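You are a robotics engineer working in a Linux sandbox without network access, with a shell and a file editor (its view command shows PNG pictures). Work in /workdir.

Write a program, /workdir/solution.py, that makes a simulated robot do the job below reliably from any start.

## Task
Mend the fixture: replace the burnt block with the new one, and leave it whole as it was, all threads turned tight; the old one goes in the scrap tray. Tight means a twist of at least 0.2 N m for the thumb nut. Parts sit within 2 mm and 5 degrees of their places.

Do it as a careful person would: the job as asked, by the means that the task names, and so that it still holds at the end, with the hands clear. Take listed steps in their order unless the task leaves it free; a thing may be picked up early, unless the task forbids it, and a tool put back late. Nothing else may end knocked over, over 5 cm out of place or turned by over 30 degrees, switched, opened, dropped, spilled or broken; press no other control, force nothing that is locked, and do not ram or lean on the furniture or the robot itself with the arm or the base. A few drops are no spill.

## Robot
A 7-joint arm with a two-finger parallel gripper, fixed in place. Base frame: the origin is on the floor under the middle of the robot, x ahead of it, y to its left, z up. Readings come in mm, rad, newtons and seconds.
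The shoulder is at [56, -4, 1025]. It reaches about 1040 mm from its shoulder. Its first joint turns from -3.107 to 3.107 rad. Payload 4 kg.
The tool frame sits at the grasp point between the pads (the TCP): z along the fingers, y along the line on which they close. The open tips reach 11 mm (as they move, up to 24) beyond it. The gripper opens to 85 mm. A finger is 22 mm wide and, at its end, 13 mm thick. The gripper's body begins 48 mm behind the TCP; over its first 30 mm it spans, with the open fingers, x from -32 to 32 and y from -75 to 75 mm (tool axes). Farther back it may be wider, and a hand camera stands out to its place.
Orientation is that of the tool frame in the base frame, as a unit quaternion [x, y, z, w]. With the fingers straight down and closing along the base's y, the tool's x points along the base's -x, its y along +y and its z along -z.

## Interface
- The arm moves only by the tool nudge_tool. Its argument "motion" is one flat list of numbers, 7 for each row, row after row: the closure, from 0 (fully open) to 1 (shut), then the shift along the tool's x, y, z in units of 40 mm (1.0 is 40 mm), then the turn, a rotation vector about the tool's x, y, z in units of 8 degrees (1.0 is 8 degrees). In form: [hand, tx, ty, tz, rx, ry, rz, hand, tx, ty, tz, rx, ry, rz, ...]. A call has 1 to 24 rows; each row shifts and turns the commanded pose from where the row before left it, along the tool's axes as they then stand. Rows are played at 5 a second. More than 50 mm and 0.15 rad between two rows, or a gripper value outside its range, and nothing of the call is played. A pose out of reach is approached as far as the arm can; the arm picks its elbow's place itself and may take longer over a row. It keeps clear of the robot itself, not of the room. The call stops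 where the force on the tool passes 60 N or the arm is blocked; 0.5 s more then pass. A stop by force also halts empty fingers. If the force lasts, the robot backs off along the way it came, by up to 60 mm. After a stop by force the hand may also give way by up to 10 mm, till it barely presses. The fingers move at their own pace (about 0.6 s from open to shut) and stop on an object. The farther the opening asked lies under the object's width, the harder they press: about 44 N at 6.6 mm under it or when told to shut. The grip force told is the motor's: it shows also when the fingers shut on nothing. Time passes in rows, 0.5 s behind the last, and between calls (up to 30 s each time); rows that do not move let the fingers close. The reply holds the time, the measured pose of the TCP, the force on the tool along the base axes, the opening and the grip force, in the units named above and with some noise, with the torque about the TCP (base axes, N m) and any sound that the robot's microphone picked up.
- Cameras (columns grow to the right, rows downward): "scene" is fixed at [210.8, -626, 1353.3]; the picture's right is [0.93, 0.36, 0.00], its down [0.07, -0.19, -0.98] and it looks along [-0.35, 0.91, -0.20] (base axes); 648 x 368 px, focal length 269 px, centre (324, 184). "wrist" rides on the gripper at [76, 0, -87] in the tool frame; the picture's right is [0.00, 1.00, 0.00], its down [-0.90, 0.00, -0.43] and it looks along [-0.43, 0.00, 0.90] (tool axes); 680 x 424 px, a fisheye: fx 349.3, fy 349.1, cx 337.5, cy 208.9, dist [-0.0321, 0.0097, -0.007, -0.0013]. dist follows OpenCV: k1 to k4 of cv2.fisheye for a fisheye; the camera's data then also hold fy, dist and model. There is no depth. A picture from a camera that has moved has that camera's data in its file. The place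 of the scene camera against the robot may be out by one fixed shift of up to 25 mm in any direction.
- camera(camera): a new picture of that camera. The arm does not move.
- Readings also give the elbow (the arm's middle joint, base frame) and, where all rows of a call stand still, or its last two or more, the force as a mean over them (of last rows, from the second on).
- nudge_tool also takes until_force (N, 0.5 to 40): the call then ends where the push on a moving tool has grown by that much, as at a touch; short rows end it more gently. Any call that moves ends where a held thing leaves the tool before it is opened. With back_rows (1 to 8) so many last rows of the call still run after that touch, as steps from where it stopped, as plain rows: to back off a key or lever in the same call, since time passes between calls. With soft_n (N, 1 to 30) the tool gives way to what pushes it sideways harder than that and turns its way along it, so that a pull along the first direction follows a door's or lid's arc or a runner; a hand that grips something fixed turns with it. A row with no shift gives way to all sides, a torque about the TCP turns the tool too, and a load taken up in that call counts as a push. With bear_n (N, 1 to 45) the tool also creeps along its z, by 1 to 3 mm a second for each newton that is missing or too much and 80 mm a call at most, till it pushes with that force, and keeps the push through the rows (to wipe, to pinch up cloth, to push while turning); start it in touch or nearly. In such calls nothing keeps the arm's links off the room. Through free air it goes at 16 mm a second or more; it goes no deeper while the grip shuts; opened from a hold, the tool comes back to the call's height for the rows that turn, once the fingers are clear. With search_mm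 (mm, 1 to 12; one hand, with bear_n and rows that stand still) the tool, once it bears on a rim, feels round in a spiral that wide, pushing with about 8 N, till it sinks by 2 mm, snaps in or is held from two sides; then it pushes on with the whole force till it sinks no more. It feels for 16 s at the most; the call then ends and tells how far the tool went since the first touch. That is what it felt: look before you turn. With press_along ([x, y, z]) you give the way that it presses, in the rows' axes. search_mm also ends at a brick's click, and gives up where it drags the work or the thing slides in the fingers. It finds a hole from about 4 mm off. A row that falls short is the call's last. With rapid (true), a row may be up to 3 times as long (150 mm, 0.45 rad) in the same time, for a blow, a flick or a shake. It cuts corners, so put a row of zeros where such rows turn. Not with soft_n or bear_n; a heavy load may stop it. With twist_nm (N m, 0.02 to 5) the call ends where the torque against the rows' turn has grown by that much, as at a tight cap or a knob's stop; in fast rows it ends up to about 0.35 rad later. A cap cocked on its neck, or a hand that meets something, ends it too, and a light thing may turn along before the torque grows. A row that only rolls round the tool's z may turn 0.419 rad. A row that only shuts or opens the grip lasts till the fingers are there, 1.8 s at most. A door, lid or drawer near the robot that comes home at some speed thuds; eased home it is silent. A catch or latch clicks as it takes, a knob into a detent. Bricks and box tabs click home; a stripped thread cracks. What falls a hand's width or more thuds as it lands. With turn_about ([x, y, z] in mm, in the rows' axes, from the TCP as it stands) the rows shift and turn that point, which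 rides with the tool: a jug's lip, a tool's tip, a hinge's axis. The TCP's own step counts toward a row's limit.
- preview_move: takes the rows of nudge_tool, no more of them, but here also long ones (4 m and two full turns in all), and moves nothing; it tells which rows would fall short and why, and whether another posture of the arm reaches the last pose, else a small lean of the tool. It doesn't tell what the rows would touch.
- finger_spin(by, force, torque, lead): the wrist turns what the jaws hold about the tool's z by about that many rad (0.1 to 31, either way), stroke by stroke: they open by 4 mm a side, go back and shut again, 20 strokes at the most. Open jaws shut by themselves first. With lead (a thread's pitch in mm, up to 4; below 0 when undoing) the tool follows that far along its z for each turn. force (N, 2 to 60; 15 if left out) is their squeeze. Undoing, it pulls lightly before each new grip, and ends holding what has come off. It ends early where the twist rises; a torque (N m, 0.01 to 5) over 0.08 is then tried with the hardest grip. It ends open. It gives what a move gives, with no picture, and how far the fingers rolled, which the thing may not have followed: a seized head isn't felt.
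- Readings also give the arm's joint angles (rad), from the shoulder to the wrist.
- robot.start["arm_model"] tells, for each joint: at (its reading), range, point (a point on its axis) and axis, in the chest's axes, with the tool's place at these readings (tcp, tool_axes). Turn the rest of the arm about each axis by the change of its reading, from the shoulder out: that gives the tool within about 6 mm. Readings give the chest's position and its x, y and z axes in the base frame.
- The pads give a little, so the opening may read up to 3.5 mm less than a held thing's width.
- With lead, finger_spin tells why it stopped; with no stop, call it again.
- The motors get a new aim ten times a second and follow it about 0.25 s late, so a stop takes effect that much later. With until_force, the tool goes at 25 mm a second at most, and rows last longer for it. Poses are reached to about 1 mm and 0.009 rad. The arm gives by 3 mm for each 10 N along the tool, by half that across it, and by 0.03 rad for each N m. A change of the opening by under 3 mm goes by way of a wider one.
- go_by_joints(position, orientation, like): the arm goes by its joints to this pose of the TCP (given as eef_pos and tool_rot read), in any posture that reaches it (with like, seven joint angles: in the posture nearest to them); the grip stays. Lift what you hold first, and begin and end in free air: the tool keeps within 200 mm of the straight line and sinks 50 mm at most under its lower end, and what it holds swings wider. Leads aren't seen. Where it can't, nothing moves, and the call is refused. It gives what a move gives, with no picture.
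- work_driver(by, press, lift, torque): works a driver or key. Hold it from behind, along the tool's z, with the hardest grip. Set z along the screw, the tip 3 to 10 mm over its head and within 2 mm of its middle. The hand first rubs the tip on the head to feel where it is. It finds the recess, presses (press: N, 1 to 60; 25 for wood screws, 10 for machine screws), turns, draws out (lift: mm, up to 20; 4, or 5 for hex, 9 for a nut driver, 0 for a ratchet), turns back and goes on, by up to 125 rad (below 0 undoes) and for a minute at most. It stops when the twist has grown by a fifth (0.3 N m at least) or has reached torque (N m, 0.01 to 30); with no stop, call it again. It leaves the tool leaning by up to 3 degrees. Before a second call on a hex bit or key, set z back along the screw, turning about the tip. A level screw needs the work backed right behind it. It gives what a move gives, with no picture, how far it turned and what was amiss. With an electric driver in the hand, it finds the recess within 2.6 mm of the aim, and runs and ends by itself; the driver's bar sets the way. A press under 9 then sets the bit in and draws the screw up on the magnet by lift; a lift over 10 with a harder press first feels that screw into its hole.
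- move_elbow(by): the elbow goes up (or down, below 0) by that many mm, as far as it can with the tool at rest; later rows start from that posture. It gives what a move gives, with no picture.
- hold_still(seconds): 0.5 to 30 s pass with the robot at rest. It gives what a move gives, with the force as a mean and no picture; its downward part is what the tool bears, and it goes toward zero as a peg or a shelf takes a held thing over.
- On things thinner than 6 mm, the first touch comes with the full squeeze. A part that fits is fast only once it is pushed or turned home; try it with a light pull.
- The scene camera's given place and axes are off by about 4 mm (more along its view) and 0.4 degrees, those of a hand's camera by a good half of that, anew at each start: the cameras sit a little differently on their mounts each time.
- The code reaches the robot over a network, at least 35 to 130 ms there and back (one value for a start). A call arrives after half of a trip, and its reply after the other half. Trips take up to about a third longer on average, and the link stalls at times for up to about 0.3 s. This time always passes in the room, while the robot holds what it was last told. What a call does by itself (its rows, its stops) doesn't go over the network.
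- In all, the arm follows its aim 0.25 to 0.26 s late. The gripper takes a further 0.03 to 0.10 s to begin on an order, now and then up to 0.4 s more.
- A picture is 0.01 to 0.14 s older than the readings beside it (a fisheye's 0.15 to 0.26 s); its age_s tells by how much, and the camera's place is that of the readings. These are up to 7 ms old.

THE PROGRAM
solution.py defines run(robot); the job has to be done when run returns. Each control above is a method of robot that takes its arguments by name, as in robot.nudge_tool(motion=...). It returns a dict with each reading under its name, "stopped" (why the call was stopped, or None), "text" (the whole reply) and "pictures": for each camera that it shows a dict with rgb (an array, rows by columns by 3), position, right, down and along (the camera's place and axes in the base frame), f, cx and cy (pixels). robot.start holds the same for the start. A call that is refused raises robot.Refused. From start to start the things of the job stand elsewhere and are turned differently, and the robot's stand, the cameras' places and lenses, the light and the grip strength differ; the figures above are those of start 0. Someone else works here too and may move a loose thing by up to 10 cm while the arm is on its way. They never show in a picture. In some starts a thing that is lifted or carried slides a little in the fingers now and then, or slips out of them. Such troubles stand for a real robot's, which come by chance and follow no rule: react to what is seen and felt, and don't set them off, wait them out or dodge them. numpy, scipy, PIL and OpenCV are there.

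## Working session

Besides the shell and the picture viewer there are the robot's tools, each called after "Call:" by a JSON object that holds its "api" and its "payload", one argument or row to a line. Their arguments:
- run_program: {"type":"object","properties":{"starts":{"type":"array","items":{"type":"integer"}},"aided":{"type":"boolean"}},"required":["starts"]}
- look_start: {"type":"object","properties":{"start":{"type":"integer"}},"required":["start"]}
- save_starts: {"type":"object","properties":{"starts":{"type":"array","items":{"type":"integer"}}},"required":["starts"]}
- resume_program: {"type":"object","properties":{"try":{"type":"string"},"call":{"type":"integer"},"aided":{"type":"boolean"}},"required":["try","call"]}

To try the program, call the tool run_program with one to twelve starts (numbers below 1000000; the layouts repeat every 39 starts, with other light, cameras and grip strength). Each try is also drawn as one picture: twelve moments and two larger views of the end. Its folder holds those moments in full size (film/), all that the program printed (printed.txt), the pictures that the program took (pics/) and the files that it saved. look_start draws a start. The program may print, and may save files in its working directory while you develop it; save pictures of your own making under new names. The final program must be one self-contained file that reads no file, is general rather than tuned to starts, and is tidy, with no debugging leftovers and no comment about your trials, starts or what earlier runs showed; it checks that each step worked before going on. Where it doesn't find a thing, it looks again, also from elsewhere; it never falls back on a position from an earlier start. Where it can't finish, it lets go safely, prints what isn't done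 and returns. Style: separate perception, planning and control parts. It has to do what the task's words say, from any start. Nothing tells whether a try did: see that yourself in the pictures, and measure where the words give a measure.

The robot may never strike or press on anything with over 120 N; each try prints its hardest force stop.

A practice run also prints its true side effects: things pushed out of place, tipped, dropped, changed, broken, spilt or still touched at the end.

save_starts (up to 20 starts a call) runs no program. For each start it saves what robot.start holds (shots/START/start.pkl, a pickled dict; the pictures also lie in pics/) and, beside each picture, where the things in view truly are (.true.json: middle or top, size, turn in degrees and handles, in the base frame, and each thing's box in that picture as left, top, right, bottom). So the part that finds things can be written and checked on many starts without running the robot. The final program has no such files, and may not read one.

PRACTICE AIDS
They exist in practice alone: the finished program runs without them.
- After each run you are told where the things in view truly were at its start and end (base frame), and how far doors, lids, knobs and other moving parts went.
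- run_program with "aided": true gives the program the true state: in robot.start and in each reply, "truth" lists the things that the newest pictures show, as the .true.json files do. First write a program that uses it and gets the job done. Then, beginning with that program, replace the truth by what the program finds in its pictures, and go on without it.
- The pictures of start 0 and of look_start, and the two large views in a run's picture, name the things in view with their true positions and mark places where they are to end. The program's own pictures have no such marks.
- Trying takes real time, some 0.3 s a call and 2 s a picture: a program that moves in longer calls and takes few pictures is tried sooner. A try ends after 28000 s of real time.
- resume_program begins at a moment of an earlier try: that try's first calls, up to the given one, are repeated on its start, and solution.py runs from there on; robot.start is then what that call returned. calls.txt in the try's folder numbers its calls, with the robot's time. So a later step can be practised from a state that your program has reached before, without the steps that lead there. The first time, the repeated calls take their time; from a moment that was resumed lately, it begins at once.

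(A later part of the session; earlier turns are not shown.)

```bash
cd /workdir; cat src/50_control.py; cat build.py
```

```text
# ----------------------------------------------------------------------------------------------
# Control
# ----------------------------------------------------------------------------------------------

FULL_GAP = 85.0
GIVE = np.array([0.15, 0.15, 0.3])


class Unfinished(Exception):
    """The job cannot go on."""


class Stopped(Unfinished):
    """A move ended early or a step did not work out; it may be tried again."""


class FellShort(Stopped):
    """The arm met nothing, but could go only part of the way."""


class Arm:
    """Moves the tool, always starting from its measured pose; load is the width of what it carries."""

    def __init__(self, robot):
        self.robot, self.reading = robot, robot.start
        self.reach = Reach(robot.start)
        self.closure = 0.0
        self.load = None
        self.mount_error = np.eye(4)
        self.gains = white_balance(robot.start["pictures"]["wrist"]["rgb"])

    @property
    def tool(self):
        return pose(self.reading["eef_pos"], Rotation.from_quat(self.reading["tool_rot"]).as_matrix())

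    @property
    def gap(self):
        return self.reading["finger_gap"]

    @property
    def bearing(self):
        last_joint = self.reading["joint angles"][6]
        return last_joint + wrap(self.reach.bearing(self.tool) - last_joint)

    def holds(self, width):
        return abs(self.gap - width) < 4.5 and self.reading["grip_force"] > 5

    def check_load(self):
        if self.load is not None and not self.holds(self.load):
            raise Stopped("the part left the fingers")

    def row(self, shift=(0, 0, 0), turn=(0, 0, 0)):
        return [self.closure, *(np.asarray(shift) / 40), *(np.asarray(turn) / (8 * DEG))]

    def rows_between(self, start, goal, step):
        turn = rotvec(inverse(start) @ goal)
        way = goal[:3, 3] - start[:3, 3]
        count = int(max(np.linalg.norm(way) / step, np.linalg.norm(turn) / 0.14)) + 1
        axes = [start[:3, :3] @ pose(turn=turn * k / count)[:3, :3] for k in range(count)]
        return [self.row(now.T @ way / count, turn / count) for now in axes]

    def rows_to_roll(self, angle, rise=0.0, step=0.41):
        """Rows that turn the tool anticlockwise, seen from above, while it rises."""
        count = int(abs(angle) / step) + 1
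        return [self.row((0, 0, -rise / count), (0, 0, -angle / count))] * count

    def play(self, rows, **options):
        """Plays the rows and tells whether they ran to their end."""
        for first in range(0, len(rows), 24):
            motion = [float(value) for row in rows[first:first + 24] for value in row]
            self.reading = self.robot.nudge_tool(motion=motion, **options)
            self.check_load()
            if self.reading["stopped"] or "out of reach" in self.reading["text"]:
                return False
        return True

    def move(self, goal, step=40.0, **options):
        """A straight move, after a roll the way round that the wrist allows."""
        roll = self.reach.bearing(goal) - self.bearing
        roll = roll if abs(roll) > 0.4 else 0.0
        rows = self.rows_to_roll(roll) if roll else []
        done = self.play(rows + self.rows_between(self.tool @ level(0, 0, 0, -roll), goal, step), **options)
        return done or (not options and "robot's body" in self.reading["text"] and self.swing_to(goal))

    def swing_to(self, goal):
        """Goes to the goal by the joints, which also takes a raised elbow past the robot's own mast."""
        try:
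            self.reading = self.robot.go_by_joints(position=goal[:3, 3].tolist(), like=self.reading["joint angles"],
                                                   orientation=Rotation.from_matrix(goal[:3, :3]).as_quat().tolist())
        except self.robot.Refused:
            return False
        self.check_load()
        return not self.reading["stopped"]

    def travel(self, goal, clear_height, step=40.0):
        """Goes to the goal by way of a height at which nothing is in the way."""
        now = self.tool
        if apart(now, goal) > 6 or np.linalg.norm(rotvec(inverse(now) @ goal)) > 0.1:
            if now[2, 3] < clear_height - 2:
                self.move(self.reach.leaned(shifted(now, (clear_height - now[2, 3]) * UP)), step)
            if goal[2, 3] < clear_height - 2:
                self.arrive(self.reach.leaned(shifted(goal, (clear_height - goal[2, 3]) * UP)), step)
        self.arrive(goal, step)

    def arrive(self, goal, step):
        if not self.move(goal, step):
            raise Stopped(self.reading["stopped"]) if self.reading["stopped"] else FellShort("the aim is out of reach")
        for _ in range(3):
            if np.linalg.norm(self.tool[:3, 3] - goal[:3, 3]) < 8:
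                return
            self.pause()
        raise FellShort("the arm fell short of its aim")

    def trim(self, goal, tolerance, tries=8):
        """Takes out what is left of a move's error, in steps smaller than that error."""
        for _ in range(tries):
            error = inverse(self.tool) @ goal
            shift, turn = error[:3, 3], rotvec(error)
            there = np.hypot(*shift[:2]) < tolerance and abs(shift[2]) < 1 and np.linalg.norm(turn) < 0.008
            if there or np.linalg.norm(self.reading["wrist_force"]) > 6:
                return
            self.play([self.row(0.7 * shift, 0.7 * turn), self.row()])

    def go_vertically(self, rise, force, step):
        """Moves up or down till the force is felt; tells whether the whole way was free."""
        now = self.tool
        return self.play(self.rows_between(now, shifted(now, rise * UP), step), until_force=force)

    def feel_for_hole(self):
        down = self.tool[:3, :3].T @ -UP
        self.play([self.row()] * 2, bear_n=8.0, search_mm=4.0, press_along=[float(x) for x in down])
        self.ease()

    def ease(self):
        """Gives way to what is left of a load on the tool."""
        for _ in range(3):
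            force = self.tool[:3, :3].T @ self.reading["wrist_force"]
            if np.linalg.norm(force) > 4:
                self.play([self.row(0.8 * GIVE * force), self.row()])

    def ask_gap(self, gap):
        """Sets the opening that the next rows ask for."""
        self.closure = float(np.clip(1 - gap / FULL_GAP, 0, 1))

    def set_gap(self, gap):
        self.ask_gap(gap)
        self.play([self.row()])

    def shut_gently(self):
        """Shuts the fingers step by step till they hold something."""
        while self.closure < 1 and self.reading["grip_force"] < 25:
            self.set_gap(FULL_GAP * (1 - self.closure) - 6)

    def pause(self):
        self.reading = self.robot.hold_still(seconds=0.5)

    def look(self):
        """A view from the hand camera, taken once the joints have come to rest."""
        for _ in range(6):
            before = np.array(self.reading["joint angles"])
            self.pause()
            self.check_load()
            if np.abs(self.reading["joint angles"] - before).max() < 0.0025:
                break
        picture = self.robot.camera(camera="wrist")["pictures"]["wrist"]
        return View(picture, self.tool, self.gap, self.mount_error, self.gains)


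import sys,glob,re
src=''.join(open(f).read() for f in sorted(glob.glob('/workdir/src/*.py')))
if 'final' in sys.argv:
    lines=[l for l in src.split('\n') if not re.match(r'\s*note\(',l) and not l.endswith('# dev')]
    src=re.sub(r'\n\n\n+(    )',r'\n\n\1','\n'.join(lines))
else:
    src+=open('/workdir/dev/harness.py').read()
    for extra in sys.argv[1:]: src+=open(extra).read()
compile(src,'solution.py','exec'); open('/workdir/solution.py','w').write(src); print(len(src.split('\n')),'lines')
```

```bash
cd /workdir; sed -n 1,380p src/60_job.py
```

```text
# ----------------------------------------------------------------------------------------------
# The job
# ----------------------------------------------------------------------------------------------

GOOD_FIT, CLEAR_FIT = 0.55, 0.78
SURE_ENOUGH, VERY_SURE = {PLATE: 0.5, NEW_BLOCK: 0.35, NUT: 0.3, OLD_BLOCK: 0.25}, 0.6
TRIES = 12
UPRIGHT = 5 * DEG
NUT_GAP = 34.5
PLATE_ENTRY, NUT_ENTRY = STUD_TOP - PLATE_Z, STUD_TOP - NUT_Z - THREAD_LENGTH
SEAT_TWIST, FINAL_TWIST, PROOF_TWIST = 0.18, 0.70, 0.35
SURVEY_LOOKS = ((0, 170, 30, 0), (-110, 90, 5, 0), (0, 90, 0, 0), (0, 80, 60, 25), (80, 80, 35, 25), (80, 90, 5, 0))


class Part:
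    """What is known of a loose thing.

    place: where it is taken to be; rest: a flat place kept for it; astray: it may lie in any way;
    doubted: the last look before a grip missed it, so it gets measured once more.
    """

    def __init__(self, name, kind):
        self.name, self.kind = name, kind
        self.place, self.rest = None, None
        self.astray, self.doubted = False, False

    def seen_at(self, place):
        """Takes a new measurement, keeping track of which end and face of the part is which.

        A plate that has tipped onto its edge has turned its top face the way that it went.
        """
        way = place[:2, 3] - self.place[:2, 3] + 30 * self.place[:2, 2]
        if self.kind is PLATE and tilt(place) > 80 * DEG and place[:2, 2] @ way < 0:
            place = turned_over(place)
        self.place = max(equal_places(self.kind, place), key=lambda equal: equal[:3, 0] @ self.place[:3, 0])


class Job:
    def __init__(self, robot):
        self.arm = Arm(robot)
        self.reach = self.arm.reach
        self.fixture = None
        self.nuts = {-1: Part("left thumb nut", NUT), 1: Part("right thumb nut", NUT)}
        self.plate = Part("clamp plate", PLATE)
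        self.old_block = Part("burnt block", OLD_BLOCK)
        self.new_block = Part("new block", NEW_BLOCK)
        self.tray = Part("scrap tray", TRAY)
        self.held, self.grip = None, None
        self.failed_grips = []

    def steps(self):
        """The steps of the job in their order, each with what it achieves."""
        steps = [("find the fixture, the new block and the tray", self.survey)]
        steps += [(f"take off the {nut.name}", lambda s=side: self.take_nut_off(s)) for side, nut in self.nuts.items()]
        steps += [("take off the clamp plate", lambda: self.put(self.plate, self.plate.rest)),
                  ("put the burnt block in the scrap tray", self.scrap),
                  ("put the new block on its pins", lambda: self.put(self.new_block, self.fixture, PIN_TOP)),
                  ("put the clamp plate back", lambda: self.put(self.plate, self.plate_seat, PLATE_ENTRY))]
        steps += [(f"screw on the {nut.name}", lambda s=side: self.put_nut_on(s)) for side, nut in self.nuts.items()]
        steps += [(f"tighten the {nut.name}", lambda s=side: self.tighten(s)) for side, nut in self.nuts.items()]
        return steps + [("confirm that all parts are in their places", self.inspect)]

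    # Places

    def on_fixture(self, x, y, z):
        return self.fixture @ pose((x, y, z))

    def nut_seat(self, side, rise=0.0):
        return self.on_fixture(side * STUD_X, 0, NUT_Z + rise)

    @property
    def plate_seat(self):
        return self.on_fixture(0, 0, PLATE_Z)

    @property
    def deck(self):
        return self.fixture[2, 3]

    @property
    def bench(self):
        return self.deck - DECK_HEIGHT

    def over_deck(self, place):
        x, y, _ = apply(inverse(self.fixture), place[:3, 3])
        return DECK[0] < x < DECK[1] and DECK[2] < y < DECK[3]

    def over_tray(self, place, margin=0.0):
        if self.tray.place is None:
            return False
        local = apply(inverse(self.tray.place), place[:3, 3])
        return np.all(np.abs(local[:2]) < np.array(TRAY.outline) / 2 + margin)

    def floor_under(self, place):
        return self.deck if self.over_deck(place) else self.bench + TRAY_FLOOR * self.over_tray(place)

    def clear_height(self):
        """The tool's height at which the fingers and what they hold pass over the fixture."""
        below = FINGER_REACH if self.held is None else max(FINGER_REACH, self.grip[2, 3])
        over = 25 * any(part.astray for part in self.parts())
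        return self.deck + NUT_Z + NUT.top + 5 + below + over

    def parts(self):
        return [*self.nuts.values(), self.plate, self.old_block, self.new_block, self.tray]

    def things(self, but=None):
        """The shapes that are known to lie about, with their poses."""
        others = [part for part in self.parts() if part not in (but, self.held) and part.place is not None]
        return [(BARE_FIXTURE, self.fixture)] + [(part.kind.shape, part.place) for part in others]

    def obstacles(self, but):
        return self.things(but) + [(GROUND, self.fixture)]

    def in_hand(self):
        return [] if self.held is None else [(self.held.kind.shape, self.arm.tool @ self.grip)]

    # Looking

    def look_at(self, point, bearing, height, back=30.0, lean=0.0):
        """A view of the point from above, the tool so far over it and back from it, or as near that as it gets."""
        way = self.reach.outward(point) + bearing
        place = point + height * UP - back * np.array([np.cos(way), np.sin(way), 0])
        with suppress(FellShort):
            self.arm.travel(self.reach.leaned(tool_down(place, way, lean)), self.clear_height())
        return self.arm.look()

    def look_outward(self, azimuth, radius, height):
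        """A view from high up in one direction, reached in swings of at most 60 degrees round the shoulder."""
        spoke = np.array([radius * np.cos(azimuth), radius * np.sin(azimuth), height - self.reach.shoulder[2]])
        for _ in range(4):
            swing = wrap(azimuth - self.reach.outward(self.arm.tool[:3, 3]))
            left = swing - np.clip(swing, -60 * DEG, 60 * DEG)
            goal = level(*self.reach.shoulder, -left) @ tool_down(spoke, azimuth, 32 * DEG)
            if not self.arm.swing_to(goal):
                self.arm.move(goal)
            if left == 0:
                break
        return self.arm.look()

    def search_fixture(self):
        """Looks round from high up till two views from different places agree on the fixture."""
        def within_reach(view):
            return [place for place in find_fixture(view)
                    if self.reach.allows(self.reach.leaned(tool_down(place[:3, 3], 0)))]

        height = max(self.arm.tool[2, 3], self.reach.shoulder[2] + 75)
        view = self.arm.look()
        found = within_reach(view)
        rows, columns = np.nonzero(view.mask(BLUE) * (view.hsv[..., 1] > 0.35))
        if found:
            hint = found[0][:3, 3]
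        elif len(rows) > 200:
            hint = view.camera[:3, 3] + 450 * view.ray((np.median(columns), np.median(rows)))
        else:
            hint = self.arm.tool[:3, 3]
        for radius in (430, 330, 530):
            for offset in (0, 35, -35, 70, -70, 105, -105):
                azimuth = np.clip(self.reach.outward(hint) + offset * DEG, *AZIMUTH_RANGE)
                for first in within_reach(self.look_outward(azimuth, radius, height)):
                    azimuth = self.reach.outward(first[:3, 3]) - 10 * DEG
                    view = self.look_outward(azimuth, radius + 20, height)
                    for second in within_reach(view):
                        if np.linalg.norm(first[:3, 3] - second[:3, 3]) < 12:
                            return second, view
        raise Unfinished("the fixture was not found")

    def survey(self):
        self.fixture, overview = self.search_fixture()
        for _ in range(3):
            middle = apply(self.fixture, (0, 50, 0))
            views = [self.look_at(middle, bearing * DEG, height, back, lean * DEG)
                     for bearing, height, back, lean in SURVEY_LOOKS]
            self.fixture, self.arm.mount_error, support = calibrate(views, self.fixture)
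            note("calibrated", support, self.fixture[:3, 3], heading(self.fixture[:3, 0]) / DEG, self.arm.mount_error[:3, 3], rotvec(self.arm.mount_error) / DEG)
            if support > 0.8:
                break
        else:
            raise Unfinished("the fixture could not be measured")
        for side, nut in self.nuts.items():
            nut.place, nut.rest = self.nut_seat(side), self.on_fixture(side * 36, 90, 0)
        self.plate.place, self.plate.rest = self.plate_seat, self.on_fixture(0, 50, GUIDE_TOP)
        self.old_block.place = self.fixture
        overviews = overview, views[0]
        for view in overviews:
            view.camera = view.stated @ self.arm.mount_error
        for part in (self.tray, self.new_block):
            seen = (self.spot(part, view, self.fixture[:3, 3], 520, CLEAR_FIT) for view in overviews)
            part.place = next((place for place in seen if place is not None), None)
            if part.place is None:
                self.search(part)
        self.old_block.rest, self.new_block.rest = shifted(self.tray.place, TRAY_FLOOR * UP), self.new_block.place

    def spot(self, part, view, middle, radius, least=GOOD_FIT):
        """The pose at which the view shows the part lying within the radius, or None."""
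        kind, others, found = part.kind, self.things(but=part), []
        if kind is TRAY:
            return find_tray(view, self.bench, middle, radius, others + self.in_hand())
        if part.place is not None:
            found.append(fit_resting([view], kind, part.place, others))
            if found[0][1] > CLEAR_FIT:
                note("spot", part.name, "as expected", found[0][1], self.describe(found[0][0]))
                return found[0][0]
        patches = self.patches(part, [view], [view.mask(kind.colour)], middle, radius)
        found += [fit_resting([view], kind, patch, others) for patch in patches
                  if self.on_floor(part, patch, view) and not self.over_tray(patch, 8)]
        note("spot", part.name, [(round(s, 2), self.describe(p)) for p, s in found])
        place, support = max(found, key=lambda fit: fit[1], default=(None, 0))
        return place if support > least else None

    def patches(self, part, views, masks, middle, radius):
        """Where the masks show something like the part, at the height of the bench or of the deck."""
        return [patch for floor in (self.bench, self.deck)
                for patch in colour_patches(views, masks, part.kind, floor, middle, radius)
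                if not self.is_twin(part, patch)]

    def is_twin(self, part, place):
        return any(nut is not part and nut.kind is part.kind and apart(nut.place, place) < 18
                   for nut in self.nuts.values())

    def on_floor(self, part, place, view):
        """Whether a place is on the deck, in the tray or on the bench's mat."""
        if abs(self.floor_under(place) - place[2, 3]) > TRAY_FLOOR + 1:
            return False
        around = apply(place, circle((0, 0, 0), max(part.kind.outline) / 2 + 12, 24)[0])
        return self.over_deck(place) or self.over_tray(place) or view.share(TEAL, around) > 0.3

    def wide_views(self, part):
        """Views from over the part's last place, then from all round the fixture, each with its middle."""
        middle = apply(self.fixture, (0, 50, 0))
        looks = [(middle, bearing * DEG, 200, 0, 0) for bearing in (0, -100)]
        looks += [(middle, bearing * DEG, 160, 20, 35 * DEG) for bearing in (-90, 0, 90)]
        if part.place is not None:
            looks = [(np.r_[part.place[:2, 3], self.deck], 0, 130, 40, 10 * DEG)] + looks
        return ((self.look_at(*look), look[0]) for look in looks)

    def search(self, part):
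        """Finds a part that stands upright somewhere on the bench."""
        for least in (CLEAR_FIT, GOOD_FIT):
            for view, middle in self.wide_views(part):
                place = self.spot(part, view, middle, 520, least)
                if place is not None:
                    part.place = place
                    return
        raise Unfinished(f"the {part.name} was not found")

    def examine(self, part, hint):
        """The pose of a part that lies near the hint in any way, as seen from four sides, or None."""
        self.arm.ask_gap(FULL_GAP)
        middle = np.r_[hint[:2, 3], self.deck]
        bearings = np.array([-135, -45, 45, 135]) * DEG * (1 if self.arm.bearing < 0 else -1)
        views = [self.look_at(middle, bearing, self.clear_height() - self.deck, -10) for bearing in bearings]
        self.follow_nuts(views, but=part)
        return self.make_out(part, views, hint)

    def make_out(self, part, views, hint):
        """The pose that the views make surest for the part, at the hint or at a patch of its colour, or None."""
        masks = [likeness(view, part.kind, self.fixture) for view in views]
        patches = sorted(self.patches(part, views, masks, hint[:3, 3], 130), key=lambda patch: apart(patch, hint))
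        tried, best = [], (None, SURE_ENOUGH[part.kind])
        for patch in [hint, *patches]:
            point = np.r_[patch[:2, 3], self.floor_under(patch) + 12]
            if best[1] < VERY_SURE and len(tried) < 6 and all(np.linalg.norm(point - other) > 12 for other in tried):
                tried.append(point)
                place, sureness = find_lying(views, masks, part.kind, point, self.things(part), self.fixture)
                note("examined", part.name, self.describe(patch), self.describe(place), sureness)
                if sureness > best[1] and not self.is_twin(part, place):
                    best = place, sureness
        return best[0]

    def locate(self, part):
        """Finds a part that has gone astray: near its last place, else wherever its colour shows."""
        def hints():
            yield part.place
            for view, middle in self.wide_views(part):
                patches = self.patches(part, [view], [likeness(view, part.kind, self.fixture)], middle, 400)
                patches = [patch for patch in patches
                           if apart(patch, part.place) < 250 and self.on_floor(part, patch, view)]
                yield from sorted(patches, key=lambda patch: apart(patch, part.place))[:3]

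        part.astray, tried = True, []
        for hint in hints():
            if all(apart(hint, other) > 30 for other in tried):
                tried.append(hint)
                place = self.examine(part, hint)
                if place is not None and apart(place, hint) > 50:
                    place = self.examine(part, place)
                if place is not None:
                    return part.seen_at(place)
        raise Unfinished(f"the {part.name} was not found")

    def loose_nuts(self):
        return [nut for side, nut in self.nuts.items()
                if nut is not self.held and apart(nut.place, self.nut_seat(side)) > 8]

    def follow_nuts(self, views, but=None):
        """Notes where the views show the nuts that lie about, in case they were moved."""
        for nut in self.loose_nuts():
            if nut is not but:
                seen = [self.spot(nut, view, nut.place[:3, 3], 130) for view in views]
                nut.place = min((place for place in seen if place is not None),
                                key=lambda place: apart(place, nut.place), default=nut.place)

    def describe(self, place):  # dev
        local = inverse(self.fixture) @ place  # dev
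        return f"({local[0, 3]:.1f},{local[1, 3]:.1f},{local[2, 3]:.1f} yaw {heading(local[:3, 0]) / DEG:.1f} tilt {tilt(local) / DEG:.1f} ends {np.arcsin(local[2, 0]) / DEG:.0f})"  # dev

    # Picking and placing

    def plan_grasp(self, part):
        """The grip with room for the fingers that asks the least of the wrist."""
        others = self.obstacles(part)

        def cost(way):
            tool, width = way
            turn = abs(self.reach.bearing(tool) - self.arm.bearing)
            room = -1 if is_among(tool, self.failed_grips[1:]) else min(finger_room(tool, width + 11, others), 4)
            return 0.2 * turn + 1.5 * (width != part.kind.widths[0]) - room

        return min(grasps(part.kind, part.place, self.floor_under(part.place), self.reach, 0.0), key=cost)

    def find(self, part):
        """Brings the hand over the part and measures how it lies."""
        for _ in range(0 if part.astray else 4):
            tool, width = self.plan_grasp(part)
            self.arm.ask_gap(width + 11)
            over = max(part.place[2, 3] + part.kind.top + 10 + FINGER_REACH, self.clear_height())
            self.arm.travel(self.reach.leaned(shifted(tool, (over - tool[2, 3]) * UP)), self.clear_height())
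            view = self.arm.look()
            expected, place = part.place, self.spot(part, view, part.place[:3, 3], 130)
            if place is None:
                break
            part.seen_at(place)
            self.follow_nuts([view], but=part)
            if apart(place, expected) < 4:
                return
        self.locate(part)

    def pick(self, part):
        """Grips a part that has just been measured and lifts it."""
        arm = self.arm
        tool, width = self.plan_grasp(part)
        cramped = finger_room(tool, width + 11, self.obstacles(part)) < (0 if self.failed_grips else -1.5)
        if cramped or tilt(part.place) > UPRIGHT or is_among(tool, self.failed_grips[1:]):
            self.pinch(part)
            self.lay_out(part)
            raise Stopped(f"the {part.name} had to be laid out first")
        arm.ask_gap(width + 11)
        above = shifted(tool, (part.place[2, 3] + part.kind.top + 6 + FINGER_REACH - tool[2, 3]) * UP)
        arm.travel(above, arm.tool[2, 3])
        arm.trim(above, 0.7)
        part.doubted = not self.is_still_there(part) and not part.doubted
        if part.doubted:
            raise Stopped(f"the {part.name} is no longer under the hand")
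        part.astray = True
        self.failed_grips.append(tool)
        if not arm.move(tool, 4, until_force=6):
            raise Stopped(f"the fingers met something beside the {part.name}")
        arm.trim(tool, 0.5, 4)
        arm.set_gap(width - 11)
        note("pick", part.name, self.describe(arm.tool), arm.gap, arm.reading["grip_force"])
        if not arm.holds(width):
            raise Stopped(f"the {part.name} is not between the fingers")
        self.take(part, squared_up(part.kind, inverse(arm.tool) @ part.place))
        if not arm.go_vertically(part.kind.top + 14 if part is self.plate else 12, 20, 4):
            raise Stopped(f"the {part.name} did not come up")

    def is_still_there(self, part):
        """Whether a fresh look shows the part where it was last measured."""
        seen, support = fit_resting([self.arm.look()], part.kind, part.place, self.things(part))
        note("last look", part.name, support, apart(seen, part.place))
        return support > GOOD_FIT and apart(seen, part.place) < 4

    def take(self, part, grip):
        self.held, self.grip, self.arm.load = part, grip, self.arm.gap
        part.astray, self.failed_grips = False, []

    def pinch(self, part):
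        """Grips a part that leans, has toppled or lies close to something."""
        arm, scene = self.arm, (part.place, self.obstacles(part), self.reach, self.failed_grips)
        way = plan_plate_pinch(*scene) if part is self.plate else plan_pinch(part.kind, *scene)
        if way is None:
```

```bash
cd /workdir; sed -n 380,730p src/60_job.py
```

```text
        if way is None:
            raise Unfinished(f"the {part.name} lies where the fingers cannot grip it")
        note("pinch", self.describe(way.tool), way.opening, way.cost)
        self.failed_grips.append(way.tool)
        arm.ask_gap(way.opening)
        far, near = (way.tool @ pose((0, 0, -back)) for back in (40, 14))
        arm.travel(self.reach.leaned(far), self.clear_height(), 25)
        if arm.move(near, 4, until_force=6):
            arm.trim(near, 0.5)
            arm.move(way.tool, 2, until_force=6)
        if np.linalg.norm(arm.tool[:3, 3] - way.tool[:3, 3]) > 3:
            raise Stopped(f"the fingers met something beside the {part.name}")
        arm.trim(way.tool, 0.4, 4)
        arm.shut_gently()
        note("pinched", self.describe(arm.tool), arm.gap, arm.reading["grip_force"], arm.reading["wrist_force"])
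        if not arm.holds(way.width):
            raise Stopped(f"the {part.name} is not between the fingers")
        self.take(part, inverse(arm.tool) @ way.gripped_place)

    def lay_out(self, part):
        """Sets a pinched part on its flat place so that it drops upright, or at least nearer to that."""
        arm = self.arm
        part.astray = True
        goal = plan_lay_out(part.kind, self.grip, arm.load, part.rest, self.obstacles(part), self.reach, arm.bearing)
        note("lay out", self.describe(goal), self.describe(goal @ self.grip))
        try:
            if not arm.go_vertically(10, 20, 3):
                raise Stopped(f"the {part.name} did not come up")
            self.withdraw()
            arm.travel(shifted(goal, 15 * UP), self.clear_height(), 20)
            arm.go_vertically(-25, 4, 2)
            note("laid", self.describe(arm.tool @ self.grip), arm.reading["wrist_force"])
        finally:
            self.release()
        arm.move(arm.tool @ pose((0, 0, -40)), 4, until_force=10)

    def check_grip(self):
        """Measures how the part lies in the fingers."""
        before = self.grip  # dev
        self.grip = find_grip(self.arm.look(), self.held.kind, self.grip)
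        note("grip", self.held.name, self.grip[:3, 3], self.grip[:3, 3] - before[:3, 3], rotvec(self.grip @ inverse(before)) / DEG)

    def choose_turn(self, place):
        """The place turned for the held part: the plate as it was, else with room for the fingers and little turn."""
        arm, others = self.arm, self.obstacles(self.held)

        def cost(equal):
            tool = equal @ inverse(self.grip)
            bearing, lack = self.reach.bearing(tool), max(3 - finger_room(tool, arm.load + 9, others), 0)
            reversed_plate = self.held is self.plate and equal[:3, 0] @ place[:3, 0] < 0
            return abs(bearing - arm.bearing) + 2 * lack + 30 * reversed_plate + 100 * (abs(bearing) > BEARING_LIMIT)

        return min(equal_places(self.held.kind, place), key=cost)

    def set_down(self, place, entry):
        """Lowers the held part and tells whether it got to the place; pins or studs begin 'entry' over that."""
        arm, place = self.arm, self.choose_turn(place)

        def aim(height):
            return self.reach.leaned(shifted(place, height * UP) @ inverse(self.grip))

        def height():
            return (arm.tool @ self.grip)[2, 3] - place[2, 3]

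        def lower():
            arm.go_vertically(-height() - 6, 5, 1.5)
            self.check_grip()
            note("lowered", self.describe(arm.tool @ self.grip), arm.reading["wrist_force"])

        arm.travel(aim(max(entry + 12, 16)), self.clear_height(), 25)
        self.check_grip()
        if arm.move(aim(entry + 3), 3, until_force=5) and entry:
            arm.trim(aim(entry + 3), 0.35)
        note("hover", self.describe(arm.tool @ self.grip), arm.reading["wrist_force"])
        lower()
        caught_at = np.inf
        while entry and 2.2 < height() < caught_at - 2:
            caught_at = height()
            arm.feel_for_hole()
            note("felt", self.describe(arm.tool @ self.grip), arm.reading["wrist_force"])
            lower()
        return height() < (3.0 if entry else 6.0)

    def release(self):
        """Opens the fingers a little and notes where the part was left."""
        part, self.held, self.arm.load = self.held, None, None
        part.place = self.arm.tool @ self.grip
        self.arm.set_gap(self.arm.gap + 9)

    def withdraw(self):
        """Takes the hand up to the clear height and sets it upright there."""
        arm, now = self.arm, self.arm.tool
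        if now[2, 3] < self.clear_height():
            arm.move(self.reach.leaned(shifted(now, (self.clear_height() - now[2, 3]) * UP)), 15)
        upright = self.reach.leaned(tool_down(arm.tool[:3, 3], heading(now[:3, 0])))
        if np.linalg.norm(rotvec(inverse(now) @ upright)) > 15 * DEG:
            arm.move(upright)

    def recover(self):
        """After a step that failed: lets go of what is not held properly, and backs off upward."""
        arm = self.arm
        arm.pause()
        if self.held is not None and not arm.holds(arm.load):
            self.held.astray = True
            self.release()
        elif self.held is None and arm.reading["grip_force"] > 2:
            arm.set_gap(arm.gap + 9)
        try:
            self.withdraw()
        except Stopped:
            self.recover()

    def persist(self, attempt, failure):
        """Repeats an attempt till it reports success; after a mishap the hand is first taken clear."""
        for _ in range(TRIES):
            try:
                if attempt():
                    return
            except Stopped as mishap:
                note("MISHAP", mishap, self.arm.reading["text"])
                self.recover()
        raise Unfinished(failure)

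    def put(self, part, place, entry=0.0):
        """Brings a part to a place and sees that it lies there."""
        def is_there():
            askew = wrap(heading(part.place[:3, 0]) - heading(place[:3, 0]), np.pi) * bool(part.kind.symmetry)
            near = apart(part.place, place) < (1.8 if entry else 6) and abs(part.place[2, 3] - place[2, 3]) < 1.5
            return near and tilt(part.place) < 3 * DEG and abs(askew) < (4 if entry else 8) * DEG

        def attempt():
            if self.held is not part:
                self.find(part)
                if is_there():
                    return True
                if part.kind is not NUT:
                    self.clear_way(part, place)
                self.pick(part)
            if not self.set_down(place, entry):
                self.make_room(part, place)
                return False
            self.release()
            self.withdraw()
            part.place = level(*part.place[:2, 3], place[2, 3], heading(part.place[:3, 0]))
            seen = self.spot(part, self.arm.look(), place[:3, 3], 130)
            if seen is not None:
                part.seen_at(seen)
            part.astray = seen is None or not is_there()
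            return not part.astray

        self.persist(attempt, f"the {part.name} could not be put in its place")
        part.astray = False

    def make_room(self, part, place):
        """After a part would not go down: lays it aside and takes away any nut that is in its way."""
        note("NO ROOM", part.name)
        self.withdraw()
        if place is not part.rest:
            self.set_down(part.rest, 0.0)
        elif part is self.plate:
            self.set_down(self.plate_seat, PLATE_ENTRY)
        else:
            self.set_down(self.on_fixture(0, 115, 0), 0.0)
        self.release()
        part.astray = True
        self.withdraw()
        self.follow_nuts([self.look_at(place[:3, 3], bearing * DEG, 110) for bearing in (-60, 60)], but=part)
        self.clear_way(part, place)

    def clear_way(self, part, place):
        """Takes back to its rest any nut that is known to stand where the part may go, unless the part is on it."""
        for nut in self.loose_nuts():
            to_part, *to_goals = (part.kind.shape.distances(apply(inverse(at), nut.place[None, :3, 3]))[0]
                                  for at in (part.place, place, part.rest))
            if nut is not part and apart(nut.place, nut.rest) > 6 and to_part > 14 and min(to_goals) < 40:
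                self.put(nut, nut.rest)

    def scrap(self):
        """Lays the burnt block in the tray, wherever that stands by then."""
        block = self.old_block

        def attempt():
            if block.astray and self.scrapped():
                return True
            if self.held is not block:
                self.find(block)
                self.pick(block)
            self.look_for_tray()
            yaw = heading((self.arm.tool @ self.grip)[:3, 0])
            if not self.set_down(level(*block.rest[:3, 3], yaw), 0.0):
                raise Stopped("the burnt block met something over the tray")
            self.release()
            self.withdraw()
            block.astray = not self.scrapped()
            return not block.astray

        self.persist(attempt, "the burnt block could not be laid in the tray")
        block.astray = False

    def scrapped(self):
        """Whether the tray is seen to hold something of the block's size."""
        view = self.look_for_tray()
        note("in the tray", filled_area(view, self.tray.place))
        return filled_area(view, self.tray.place) > 400

    def look_for_tray(self):
        """A view of the tray from above, after following it to where it now stands."""
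        for _ in range(3):
            middle = np.r_[self.tray.place[:2, 3], self.deck]
            view = self.look_at(middle, self.arm.bearing, self.clear_height() - self.deck + 35, 35)
            place = self.spot(self.tray, view, middle, 220)
            note("tray", place is not None and self.describe(place))
            if place is None:
                self.search(self.tray)
                continue
            moved, self.tray.place = apart(place, self.tray.place), place
            self.old_block.rest = shifted(place, TRAY_FLOOR * UP)
            if moved < 25:
                return view
        raise Stopped("the scrap tray could not be made out from near by")

    # The thumb nuts

    def grip_nut(self, side, bearing):
        """Shuts the fingers on a nut on its stud, true to the stud's axis."""
        arm, point = self.arm, apply(self.nuts[side].place, (0, 0, NUT.tips + FINGER_REACH))
        tool = self.reach.leaned(tool_down(point, self.reach.outward(point) + bearing))
        arm.ask_gap(NUT_GAP)
        if apart(arm.tool, tool) > 4 or arm.tool[2, 3] > tool[2, 3] + 8:
            above = shifted(tool, (NUT.top - NUT.tips + 5) * UP)
            arm.travel(above, self.clear_height())
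            arm.trim(above, 0.8)
            if not arm.move(tool, 4, until_force=6):
                raise Stopped("the fingers met something beside the nut")
        else:
            arm.play([arm.row()] + arm.rows_to_roll(self.reach.bearing(tool) - arm.bearing) + [arm.row()])
        arm.trim(tool, 0.6, 4)
        arm.set_gap(0)
        if not arm.holds(NUT.widths[0]):
            raise Stopped(f"the {self.nuts[side].name} is not between the fingers")

    def turn_nut(self, side, angle, step=0.41, press=0.0, **options):
        """Turns the gripped nut, following its thread; tells whether the twist ended the turn."""
        arm, before = self.arm, self.arm.bearing
        rows = [arm.row((0, 0, press))] if press else []
        arm.play(rows + arm.rows_to_roll(angle, angle * PITCH / (2 * np.pi), step), **options)
        rise = self.rise(side) + (arm.bearing - before) * PITCH / (2 * np.pi)
        self.nuts[side].place = self.nut_seat(side, np.clip(rise, 0, THREAD_LENGTH))
        note("turn", round((arm.bearing - before) / DEG), bool(arm.reading["stopped"]), self.describe(arm.tool), arm.reading["wrist_force"], arm.reading["moment"], arm.reading["grip_force"])
        return "torque" in (arm.reading["stopped"] or "")

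    def rise(self, side):
        """How far up its thread a nut is reckoned to be."""
        return self.nuts[side].place[2, 3] - self.nut_seat(side)[2, 3]

    def take_nut_off(self, side):
        nut = self.nuts[side]

        def attempt():
            for _ in range(14):
                self.grip_nut(side, -SWEEP)
                gripped = inverse(self.arm.tool) @ nut.place
                self.turn_nut(side, 2 * SWEEP)
                if self.rise(side) > THREAD_LENGTH - 0.3 and self.arm.go_vertically(4, 4, 1):
                    self.take(nut, squared_up(NUT, gripped))
                    return True
            raise Unfinished(f"the {nut.name} does not come off")

        self.persist(attempt, f"the {nut.name} could not be unscrewed")
        self.put(nut, nut.rest)

    def put_nut_on(self, side):
        nut = self.nuts[side]

        def attempt():
            for _ in range(16):
                self.grip_nut(side, SWEEP)
                press = 1.5 * (self.rise(side) > THREAD_LENGTH - 1.2 * PITCH)
                if self.turn_nut(side, -2 * SWEEP, press=press, twist_nm=SEAT_TWIST) and self.rise(side) < 1.5:
                    return True
            raise Unfinished(f"the {nut.name} does not run down its thread")

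        start = self.nut_seat(side, THREAD_LENGTH)
        self.put(nut, start, NUT_ENTRY)
        nut.place = start
        self.persist(attempt, f"the {nut.name} could not be screwed on")
        nut.place = self.nut_seat(side)
        self.arm.set_gap(NUT_GAP)

    def tighten(self, side):
        """Turns the nut finger-tight, then proves with a fresh grip that it resists a set twist."""
        def attempt():
            for angle, twist in ((50, FINAL_TWIST), (30, FINAL_TWIST), (20, PROOF_TWIST)):
                self.grip_nut(side, 30 * DEG)
                resisted = self.turn_nut(side, -angle * DEG, 2.5 * DEG, twist_nm=twist)
            return resisted

        self.persist(attempt, f"the {self.nuts[side].name} does not get tight")
        self.arm.set_gap(NUT_GAP)

    def inspect(self):
        """Sees that the burnt block is in the tray, the new one under the plate and the nuts down."""
        self.withdraw()
        self.old_block.astray = True
        self.scrap()
        views = [self.look_at(self.fixture[:3, 3], bearing * DEG, 100, 30, 15 * DEG) for bearing in (-40, 50)]
        seats = [(self.plate, self.plate_seat)] + [(nut, self.nut_seat(side)) for side, nut in self.nuts.items()]
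        for part, seat in seats:
            seen, support = fit_pose(views, part.kind.shape, seat, (2, 2, 2, 0.02, 0.02, 0.02), self.things(part))
            note("final", part.name, support, self.describe(seen))
            if support < GOOD_FIT or apart(seen, seat) > 2 or abs(seen[2, 3] - seat[2, 3]) > 2.5:
                raise Unfinished(f"the {part.name} is not seen in its place")
        window = apply(self.fixture, circle((0, 0, 19), 7, 16)[0])
        note("orange", [view.share(ORANGE_IN_GLARE, window) for view in views])
        if max(view.share(ORANGE_IN_GLARE, window) for view in views) < 0.5:
            raise Unfinished("the new block is not seen in the plate's window")

    def let_go(self):
        """Sets down whatever is held where the hand is, and takes the hand away."""
        arm = self.arm
        width, arm.load = arm.load, None
        if self.held is not None and arm.holds(width):
            arm.go_vertically(self.bench - 3 - (arm.tool @ self.grip)[2, 3], 4, 2)
        self.held = None
        arm.set_gap(min(arm.gap + 9, FULL_GAP))
        if self.fixture is not None:
            self.withdraw()


def run(robot):
    job = Job(robot)
    steps = job.steps()
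    for index, (_, step) in enumerate(steps):
        note("STEP", steps[index][0], job.arm.reading["t"])
        try:
            step()
        except Exception as trouble:  # Whatever went wrong, the hand must not be left holding a part.
            note("TROUBLE", __import__("traceback").format_exc())
            job.let_go()
            print(f"Stopped: {trouble}. Not done: {'; '.join(name for name, _ in steps[index:])}.")
            return
    print("The fixture is mended.")
```

```bash
cd /workdir; ls runs | tail -14; cat dev/harness.py; d=$(ls -d runs/060*283919*); ls $d; head -5 $d/calls.txt; wc -l $d/calls.txt; cat dev/track_pics.py
```

```text
059_start786386
059_start9
060_start113451
060_start283919
060_start34351
060_start596247
060_start664166
060_start782412
060_start80216
060_start808645
060_start894265
060_start894295
060_start911861
060_start937886


# ---- development harness
import pickle as _pickle
_LOG = None
def note(*a):
    def f(x):
        if isinstance(x, np.ndarray): return np.array2string(x, precision=2, suppress_small=True)
        if isinstance(x, float): return f"{x:.2f}"
        return str(x).replace("\n", " | ").split("| joint angles")[0] if isinstance(x, str) else str(x)
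    if _LOG: print(f"[{_LOG.n}]", *map(f, a), file=_LOG.txt, flush=True)
class _Tap:
    def __init__(s, robot):
        s.r = robot; s.start = robot.start; s.Refused = robot.Refused; s.n = 0
        s.txt = open("notes.txt", "w"); s.f = open("log.pkl", "wb"); s.keep("start", {}, robot.start)
    def keep(s, name, k, r):
        r = dict(r)
        if r.get("pictures"):
            r["pictures"] = {c: {**p, "rgb": cv2.imencode(".png", p["rgb"])[1]} for c, p in r["pictures"].items()}
        _pickle.dump((name, k, r), s.f); s.f.flush()
    def __getattr__(s, name):
        def call(**k):
            r = getattr(s.r, name)(**k); s.n += 1; s.keep(name, k, r)
            odd = [x for x in r if x not in _USUAL and not x.startswith("stopped in")]
            if odd: note("KEYS", {x: r[x] for x in odd})
            if r.get("stopped") and "as much as was asked" not in r["stopped"] and "amount asked" not in r["stopped"]: note("STOPPED", r["stopped"])
            return r
        return call
_USUAL = {'stops so far','stopped','text','t','eef_pos','tool_rot','wrist_force','mean force','moment','finger_gap','grip_force','joint angles','elbow',"joints allow a turn about the tool's z of",'chest position','chest axes','truth','pictures','taken'}
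_run = run
def run(robot):
    global _LOG
    _LOG = _Tap(robot)
    _run(_LOG)
calls.txt
film
film.png
pics
printed.txt
solution.py
1 1.0 s hold_still
2 1.1 s camera
3 6.3 s nudge_tool
4 7.3 s hold_still
5 7.4 s camera
510 runs/060_start283919/calls.txt
# for each picture: tool place in the fixture's frame (from the camera's data)
import sys,glob,json,numpy as np
for d in sorted(glob.glob('/workdir/runs/'+sys.argv[1]+'_*')):
    P=[]
    for f in sorted(glob.glob(d+'/pics/*_wrist.json')):
        j=json.load(open(f)); r,dn,a=(np.array(j[k]) for k in('right','down','along'))
        x=-0.90*dn-0.43*a; z=-0.43*dn+0.90*a
        P.append((f.split('/')[-1][:3],np.array(j['position'])-76*x+87*z))
    print(d.split('/')[-1],len(P),' '.join(f"{p[2]-785:.0f}" for n,p in P[9:]))
```

```bash
cd /workdir; python3 dev/track_pics.py 060; grep -h "MISHAP" runs/0[45]*/notes.txt 2>/dev/null | cut -c1-110 | sed 's/[0-9.]\+//g' | sort | uniq -c | sort -rn | head -30
```

```text
060_start113451 52 92 43 29 60 45 28 59 61 44 44 27 60 57 56 104 18 0 96 59 21 48 36 31 60 60 45 55 32 24 59 59 47 64 46 60 60 48 65 47 60 120 98 99
060_start283919 56 92 44 28 59 45 28 59 61 43 84 83 84 85 43 43 26 59 60 56 102 17 -0 94 61 20 49 32 60 60 45 55 32 24 60 59 46 65 47 60 60 47 64 47 59 119 100 100
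060_start34351 55 92 45 28 59 45 28 59 61 43 85 84 85 84 44 42 27 59 61 56 102 18 1 93 61 21 49 33 59 60 45 56 25 59 60 47 65 44 59 60 47 66 47 59 120 100 101
060_start596247 52 92 44 27 58 43 28 59 59 44 43 26 59 59 56 101 17 0 93 61 21 47 36 31 58 58 45 55 32 23 58 59 47 64 47 59 59 47 65 47 58 119 100 99
060_start664166 51 87 44 28 59 43 28 59 58 44 43 27 58 61 56 102 18 0 94 60 21 47 31 59 59 44 56 32 24 59 59 47 66 47 60 59 47 64 47 60 119 99 100
060_start782412 51 91 44 28 58 43 27 59 59 43 42 26 59 60 56 102 15 -0 94 61 20 47 31 58 59 45 55 32 24 59 59 47 64 47 61 59 46 65 47 59 118 101 98
060_start80216 55 96 43 28 59 43 24 59 60 43 44 27 60 60 56 101 17 4 95 61 20 84 85 84 84 21 49 33 59 60 44 56 24 59 61 47 65 47 60 60 47 65 47 59 120 101 99
060_start808645 52 87 43 28 59 43 27 60 59 45 42 26 59 59 56 102 17 0 94 59 59 21 48 31 60 60 46 56 24 60 60 47 65 47 59 60 47 65 52 47 59 118 101 100
060_start894265 52 91 43 28 60 44 28 60 60 43 43 28 60 60 56 100 14 -0 94 58 20 48 35 31 60 59 45 55 31 24 60 59 46 64 47 59 59 47 64 48 59 120 99 101
060_start894295 50 95 45 28 59 44 28 60 59 45 43 27 60 60 55 103 17 1 95 59 21 49 31 59 60 46 57 25 60 60 48 64 47 60 59 47 65 47 60 119 100 101
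060_start911861 51 94 44 24 59 46 27 60 59 44 42 30 59 62 55 103 16 1 94 59 21 49 39 34 59 59 45 57 25 59 59 47 64 47 59 60 47 65 46 60 118 101 102
060_start937886 51 87 43 26 61 45 28 60 58 44 45 30 59 61 56 100 19 0 95 62 20 50 32 59 60 46 55 33 25 59 60 48 65 47 59 59 47 64 47 59 120 100 100
     13 [] MISHAP the right thumb nut had to be laid out first t:  | eef_pos: [, , ] | tool_rot
     10 [] MISHAP the part left the fingers t:  | eef_pos: [, , ] | tool_rot: [, , 
      7 [] MISHAP the burnt block had to be laid out first t:  | eef_pos: [, , ] | tool_rot: [
      6 [] MISHAP the left thumb nut had to be laid out first t:  | eef_pos: [, , ] | tool_rot:
      6 [] MISHAP the clamp plate had to be laid out first t:  | eef_pos: [, , ] | tool_rot: [
      5 [] MISHAP the new block had to be laid out first t:  | eef_pos: [, , ] | tool_rot: [
      4 [] MISHAP the part left the fingers t:  | eef_pos: [, , ] | tool_rot: [-, , 
      4 [] MISHAP the part left the fingers t:  | eef_pos: [, , ] | tool_rot: [, , -
      4 [] MISHAP probe drop t:  | eef_pos: [, , ] | tool_rot: [, , -, ] | 
      4 [] MISHAP probe drop t:  | eef_pos: [, , ] | tool_rot: [, , , -] | 
      3 [] MISHAP probe drop t:  | eef_pos: [, , ] | tool_rot: [, , , ] | wris
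      2 [] MISHAP the new block is not between the fingers t:  | eef_pos: [, , ] | tool_rot: [
      2 [] MISHAP the burnt block is no longer under the hand t:  | eef_pos: [, , ] | tool_rot:
      2 [] MISHAP probe drop t:  | eef_pos: [, , ] | tool_rot: [-, , -, ] | w
      2 [] MISHAP probe drop t:  | eef_pos: [, , ] | tool_rot: [, -, , ] | wris
      2 [] MISHAP probe drop t:  | eef_pos: [, , ] | tool_rot: [, , , ] | wrist
      2 [] MISHAP probe drop t:  | eef_pos: [, , ] | tool_rot: [, , , ] | w
      2 [] MISHAP probe drop t:  | eef_pos: [, , ] | tool_rot: [, , , -] | wr
      1 [] MISHAP the part left the fingers t:  | eef_pos: [, , ] | tool_rot: [, -, 
      1 [] MISHAP the new block is no longer under the hand t:  | eef_pos: [, , ] | tool_rot: [
      1 [] MISHAP the fingers met something beside the right thumb nut t:  | eef_pos: [, , ] | 
      1 [] MISHAP the fingers met something beside the left thumb nut t:  | eef_pos: [, , ] | t
      1 [] MISHAP probe drop t:  | eef_pos: [, , ] | tool_rot: [-, , , ] | wrist
      1 [] MISHAP probe drop t:  | eef_pos: [, , ] | tool_rot: [-, , , ] | wri
      1 [] MISHAP probe drop t:  | eef_pos: [, , ] | tool_rot: [-, , , ] | 
      1 [] MISHAP probe drop t:  | eef_pos: [, , ] | tool_rot: [-, , , -] |
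      1 [] MISHAP probe drop t:  | eef_pos: [, , ] | tool_rot: [, -, -, ] | wr
      1 [] MISHAP probe drop t:  | eef_pos: [, , ] | tool_rot: [, -, -, -] 
      1 [] MISHAP probe drop t:  | eef_pos: [, , ] | tool_rot: [, -, , ] | wr
      1 [] MISHAP probe drop t:  | eef_pos: [, , ] | tool_rot: [, , -, ] | wr
```

```bash
cd /workdir; for s in 283919 34351 80216; do echo == $s; python3 - <<EOF
L=[l.split() for l in open('runs/060_start$s/calls.txt')]
cams=[i for i,l in enumerate(L) if l[-1]=='camera']
k={'283919':17,'34351':17,'80216':28}['$s']
prev=None
for l in L[cams[k-2]:cams[k+1]+1]:
    t=float(l[1]); print(l[0], l[3:], f"{t:.1f}", '' if prev is None else f"(+{t-prev:.1f})"); prev=t
EOF
done; cat runs/060_start283919/printed.txt; grep -h -B6 -A3 "not between the fingers" runs/0[45]*/notes.txt | cut -c1-420 | head -60
```

```text
== 283919
151 ['camera'] 296.7 
152 ['nudge_tool'] 297.6 (+0.9)
153 ['hold_still'] 298.6 (+1.0)
154 ['camera'] 298.7 (+0.1)
155 ['nudge_tool'] 300.3 (+1.6)
156 ['nudge_tool'] 301.3 (+1.0)
157 ['nudge_tool'] 303.0 (+1.7)
158 ['nudge_tool'] 303.9 (+0.9)
159 ['hold_still'] 305.0 (+1.1)
160 ['nudge_tool'] 305.9 (+0.9)
161 ['nudge_tool'] 306.9 (+1.0)
162 ['nudge_tool'] 308.6 (+1.7)
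163 ['hold_still'] 309.6 (+1.0)
164 ['camera'] 309.7 (+0.1)
165 ['nudge_tool'] 311.6 (+1.9)
166 ['hold_still'] 312.6 (+1.0)
167 ['hold_still'] 313.7 (+1.1)
168 ['camera'] 313.7 (+0.0)
== 34351
142 ['camera'] 308.3 
143 ['nudge_tool'] 309.5 (+1.2)
144 ['hold_still'] 310.6 (+1.1)
145 ['camera'] 310.7 (+0.1)
146 ['nudge_tool'] 312.4 (+1.7)
147 ['nudge_tool'] 313.4 (+1.0)
148 ['nudge_tool'] 314.4 (+1.0)
149 ['nudge_tool'] 316.5 (+2.1)
150 ['hold_still'] 317.6 (+1.1)
151 ['nudge_tool'] 318.6 (+1.0)
152 ['nudge_tool'] 320.0 (+1.4)
153 ['nudge_tool'] 321.8 (+1.8)
154 ['hold_still'] 322.9 (+1.1)
155 ['camera'] 323.0 (+0.1)
156 ['nudge_tool'] 325.0 (+2.0)
157 ['hold_still'] 326.1 (+1.1)
158 ['hold_still'] 327.2 (+1.1)
159 ['camera'] 327.3 (+0.1)
== 80216
191 ['camera'] 357.3 
192 ['nudge_tool'] 358.5 (+1.2)
193 ['hold_still'] 359.6 (+1.1)
194 ['camera'] 359.7 (+0.1)
195 ['nudge_tool'] 361.6 (+1.9)
196 ['nudge_tool'] 362.6 (+1.0)
197 ['nudge_tool'] 363.6 (+1.0)
198 ['nudge_tool'] 364.6 (+1.0)
199 ['nudge_tool'] 365.7 (+1.1)
200 ['nudge_tool'] 366.7 (+1.0)
201 ['nudge_tool'] 368.1 (+1.4)
202 ['nudge_tool'] 369.3 (+1.2)
203 ['hold_still'] 370.4 (+1.1)
204 ['nudge_tool'] 371.4 (+1.0)
205 ['nudge_tool'] 372.4 (+1.0)
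206 ['nudge_tool'] 375.7 (+3.3)
207 ['hold_still'] 376.8 (+1.1)
208 ['hold_still'] 377.9 (+1.1)
209 ['camera'] 378.0 (+0.1)
210 ['nudge_tool'] 380.7 (+2.7)
211 ['hold_still'] 381.8 (+1.1)
212 ['camera'] 381.9 (+0.1)
The fixture is mended.
[204] lowered (288.2,98.7,-32.6 yaw -31.0 tilt 0.4 ends 0) [-0.1, 0.9, 0.5]
[209] tray (286.6,99.1,-35.0 yaw 179.9 tilt 0.0 ends 0)
[209] in the tray 950.27
[209] STEP put the new block on its pins 364.00
[212] spot new block [(0.77, '(142.9,92.3,-35.0 yaw 57.5 tilt 0.0 ends 0)'), (0.76, '(142.9,92.2,-35.0 yaw 57.6 tilt 0.0 ends 0)')]
[218] pick new block (142.9,91.1,-4.2 yaw 57.6 tilt 179.9 ends 0) 7.90 0.10
[218] MISHAP the new block is not between the fingers t: 374.8 | eef_pos: [372.3, 496.3, 780.3] | tool_rot: [0.994, 0.111, 0.0, -0.001] | wrist_force: [0.0, 0.1, 0.7] | mean force: [-0.13, 0.05, 0.06] | moment: [0.03, -0.01, -0.01] | finger_gap: 7.9 | grip_force: 0.1 
[234] spot left thumb nut [(0.0, '(-32.5,89.0,0.1 yaw -99.8 tilt 0.0 ends -0)'), (0.0, '(-34.6,89.7,0.0 yaw 44.9 tilt 0.0 ends -0)')]
[234] spot left thumb nut [(0.0, '(-32.5,89.0,0.1 yaw -99.8 tilt 0.0 ends -0)')]
[234] spot left thumb nut [(0.0, '(-32.5,89.0,0.1 yaw -99.8 tilt 0.0 ends -0)')]
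--
[197] STEP put the new block on its pins 360.60
[201] spot new block as expected 0.98 (134.2,-31.5,-35.0 yaw 172.8 tilt 0.0 ends 0)
[201] spot left thumb nut [(0.0, '(-36.7,91.7,0.1 yaw -80.2 tilt 0.0 ends 0)')]
[201] spot right thumb nut as expected 0.86 (35.4,90.6,0.1 yaw -90.2 tilt 0.0 ends 0)
[210] spot new block [(0.0, '(134.2,-31.5,-35.0 yaw 172.8 tilt 0.0 ends 0)')]
[212] pick new block (134.2,-31.4,-4.5 yaw 172.7 tilt 179.7 ends 0) 7.50 0.20
[212] MISHAP the new block is not between the fingers t: 376.1 | eef_pos: [316.1, 521.3, 780.0] | tool_rot: [0.439, 0.898, -0.002, -0.002] | wrist_force: [-0.3, 0.1, 0.2] | mean force: [-0.18, -0.11, 0.07] | moment: [0.01, 0.0, 0.0] | finger_gap: 7.5 | grip_force: 0.2 
[228] spot left thumb nut as expected 0.83 (-37.7,92.0,0.1 yaw -80.2 tilt 0.0 ends 0)
[228] spot left thumb nut [(0.0, '(-36.7,91.7,0.1 yaw -80.2 tilt 0.0 ends 0)')]
[228] spot left thumb nut as expected 0.95 (-36.4,90.8,0.1 yaw -80.2 tilt 0.1 ends 0)
```

```bash
cd /workdir; cat > solution.py <<'EOF'
def run(robot):
    print(robot.start["text"])
    for _ in range(5):
        r = robot.hold_still(seconds=0.5)
        print(r["t"], r["finger_gap"], r["grip_force"], r["wrist_force"])
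    robot.camera(camera="wrist")
EOF
```

```text
(no output)
```

Call:
{"api": "resume_program", "payload": {
  "try": "060_start34351",
  "call": 149,
  "aided": true
}}

```text
start 34351: the program ran to its end; ended at 321 s after 6 calls; force stops 0; side effects: none; picture: runs/061_start34351/film.png
truly, at the start (base frame, mm): new block middle [315.0, 522.0, 763.0], turned -52.0 degrees; clamp plate middle [243.0, 639.0, 795.0], turned -45.0 degrees; thumb nut middle [210.0, 671.0, 807.0], turned -45.0 degrees; thumb nut middle [275.0, 606.0, 807.0], turned -45.0 degrees; burnt block middle [243.0, 639.0, 798.0], turned -45.0 degrees; scrap tray top [492.0, 552.0, 754.0], turned -47.0 degrees
truly, at the end (base frame, mm): new block middle [315.0, 522.0, 763.0], turned -52.0 degrees; clamp plate middle [243.0, 639.0, 795.0], turned -44.0 degrees; thumb nut middle [281.0, 728.0, 793.0], turned -122.0 degrees; thumb nut middle [332.0, 679.0, 793.0], turned -138.0 degrees; burnt block middle [242.0, 638.0, 798.0], turned -45.0 degrees; scrap tray top [492.0, 552.0, 754.0], turned -47.0 degrees; scrap tray middle [492.0, 552.0, 765.0], turned -47.0 degrees; leaflet middle [0.0, 1016.0, 883.0], turned -34.0 degrees
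t: 315.5
eef_pos: [242.9, 637.9, 830.9]
tool_rot: [0.383, 0.924, 0.003, 0.001]
wrist_force: [0.1, -0.4, -0.4]
moment: [0.01, 0.04, -0.02]
finger_gap: 24.8
grip_force: 0.1
joint angles: [1.257, 1.045, -0.099, 0.843, 0.094, 1.251, 1.019]
elbow: [179.8, 342.8, 1239.0]
joints allow a turn about the tool's z of: [4.538, -2.269]
chest position: [0.1, 0.1, 1024.8]
chest axes: [[1.0, 0.0, 0.0], [0.0, 1.0, 0.0], [0.0, 0.0, 1.0]]
stopped in row 6: the held thing left the tool; the commanded pose is now the measured one
316.6 24.8 0.0 [0.4, 0.3, -0.4]
317.6 24.8 0.1 [-1.2, 0.1, -0.4]
318.8 24.8 0.0 [0.1, -0.2, -1.3]
319.9 24.8 0.0 [-0.3, -0.3, 0.6]
320.9 24.8 0.1 [-1.0, 0.7, 0.0]
```

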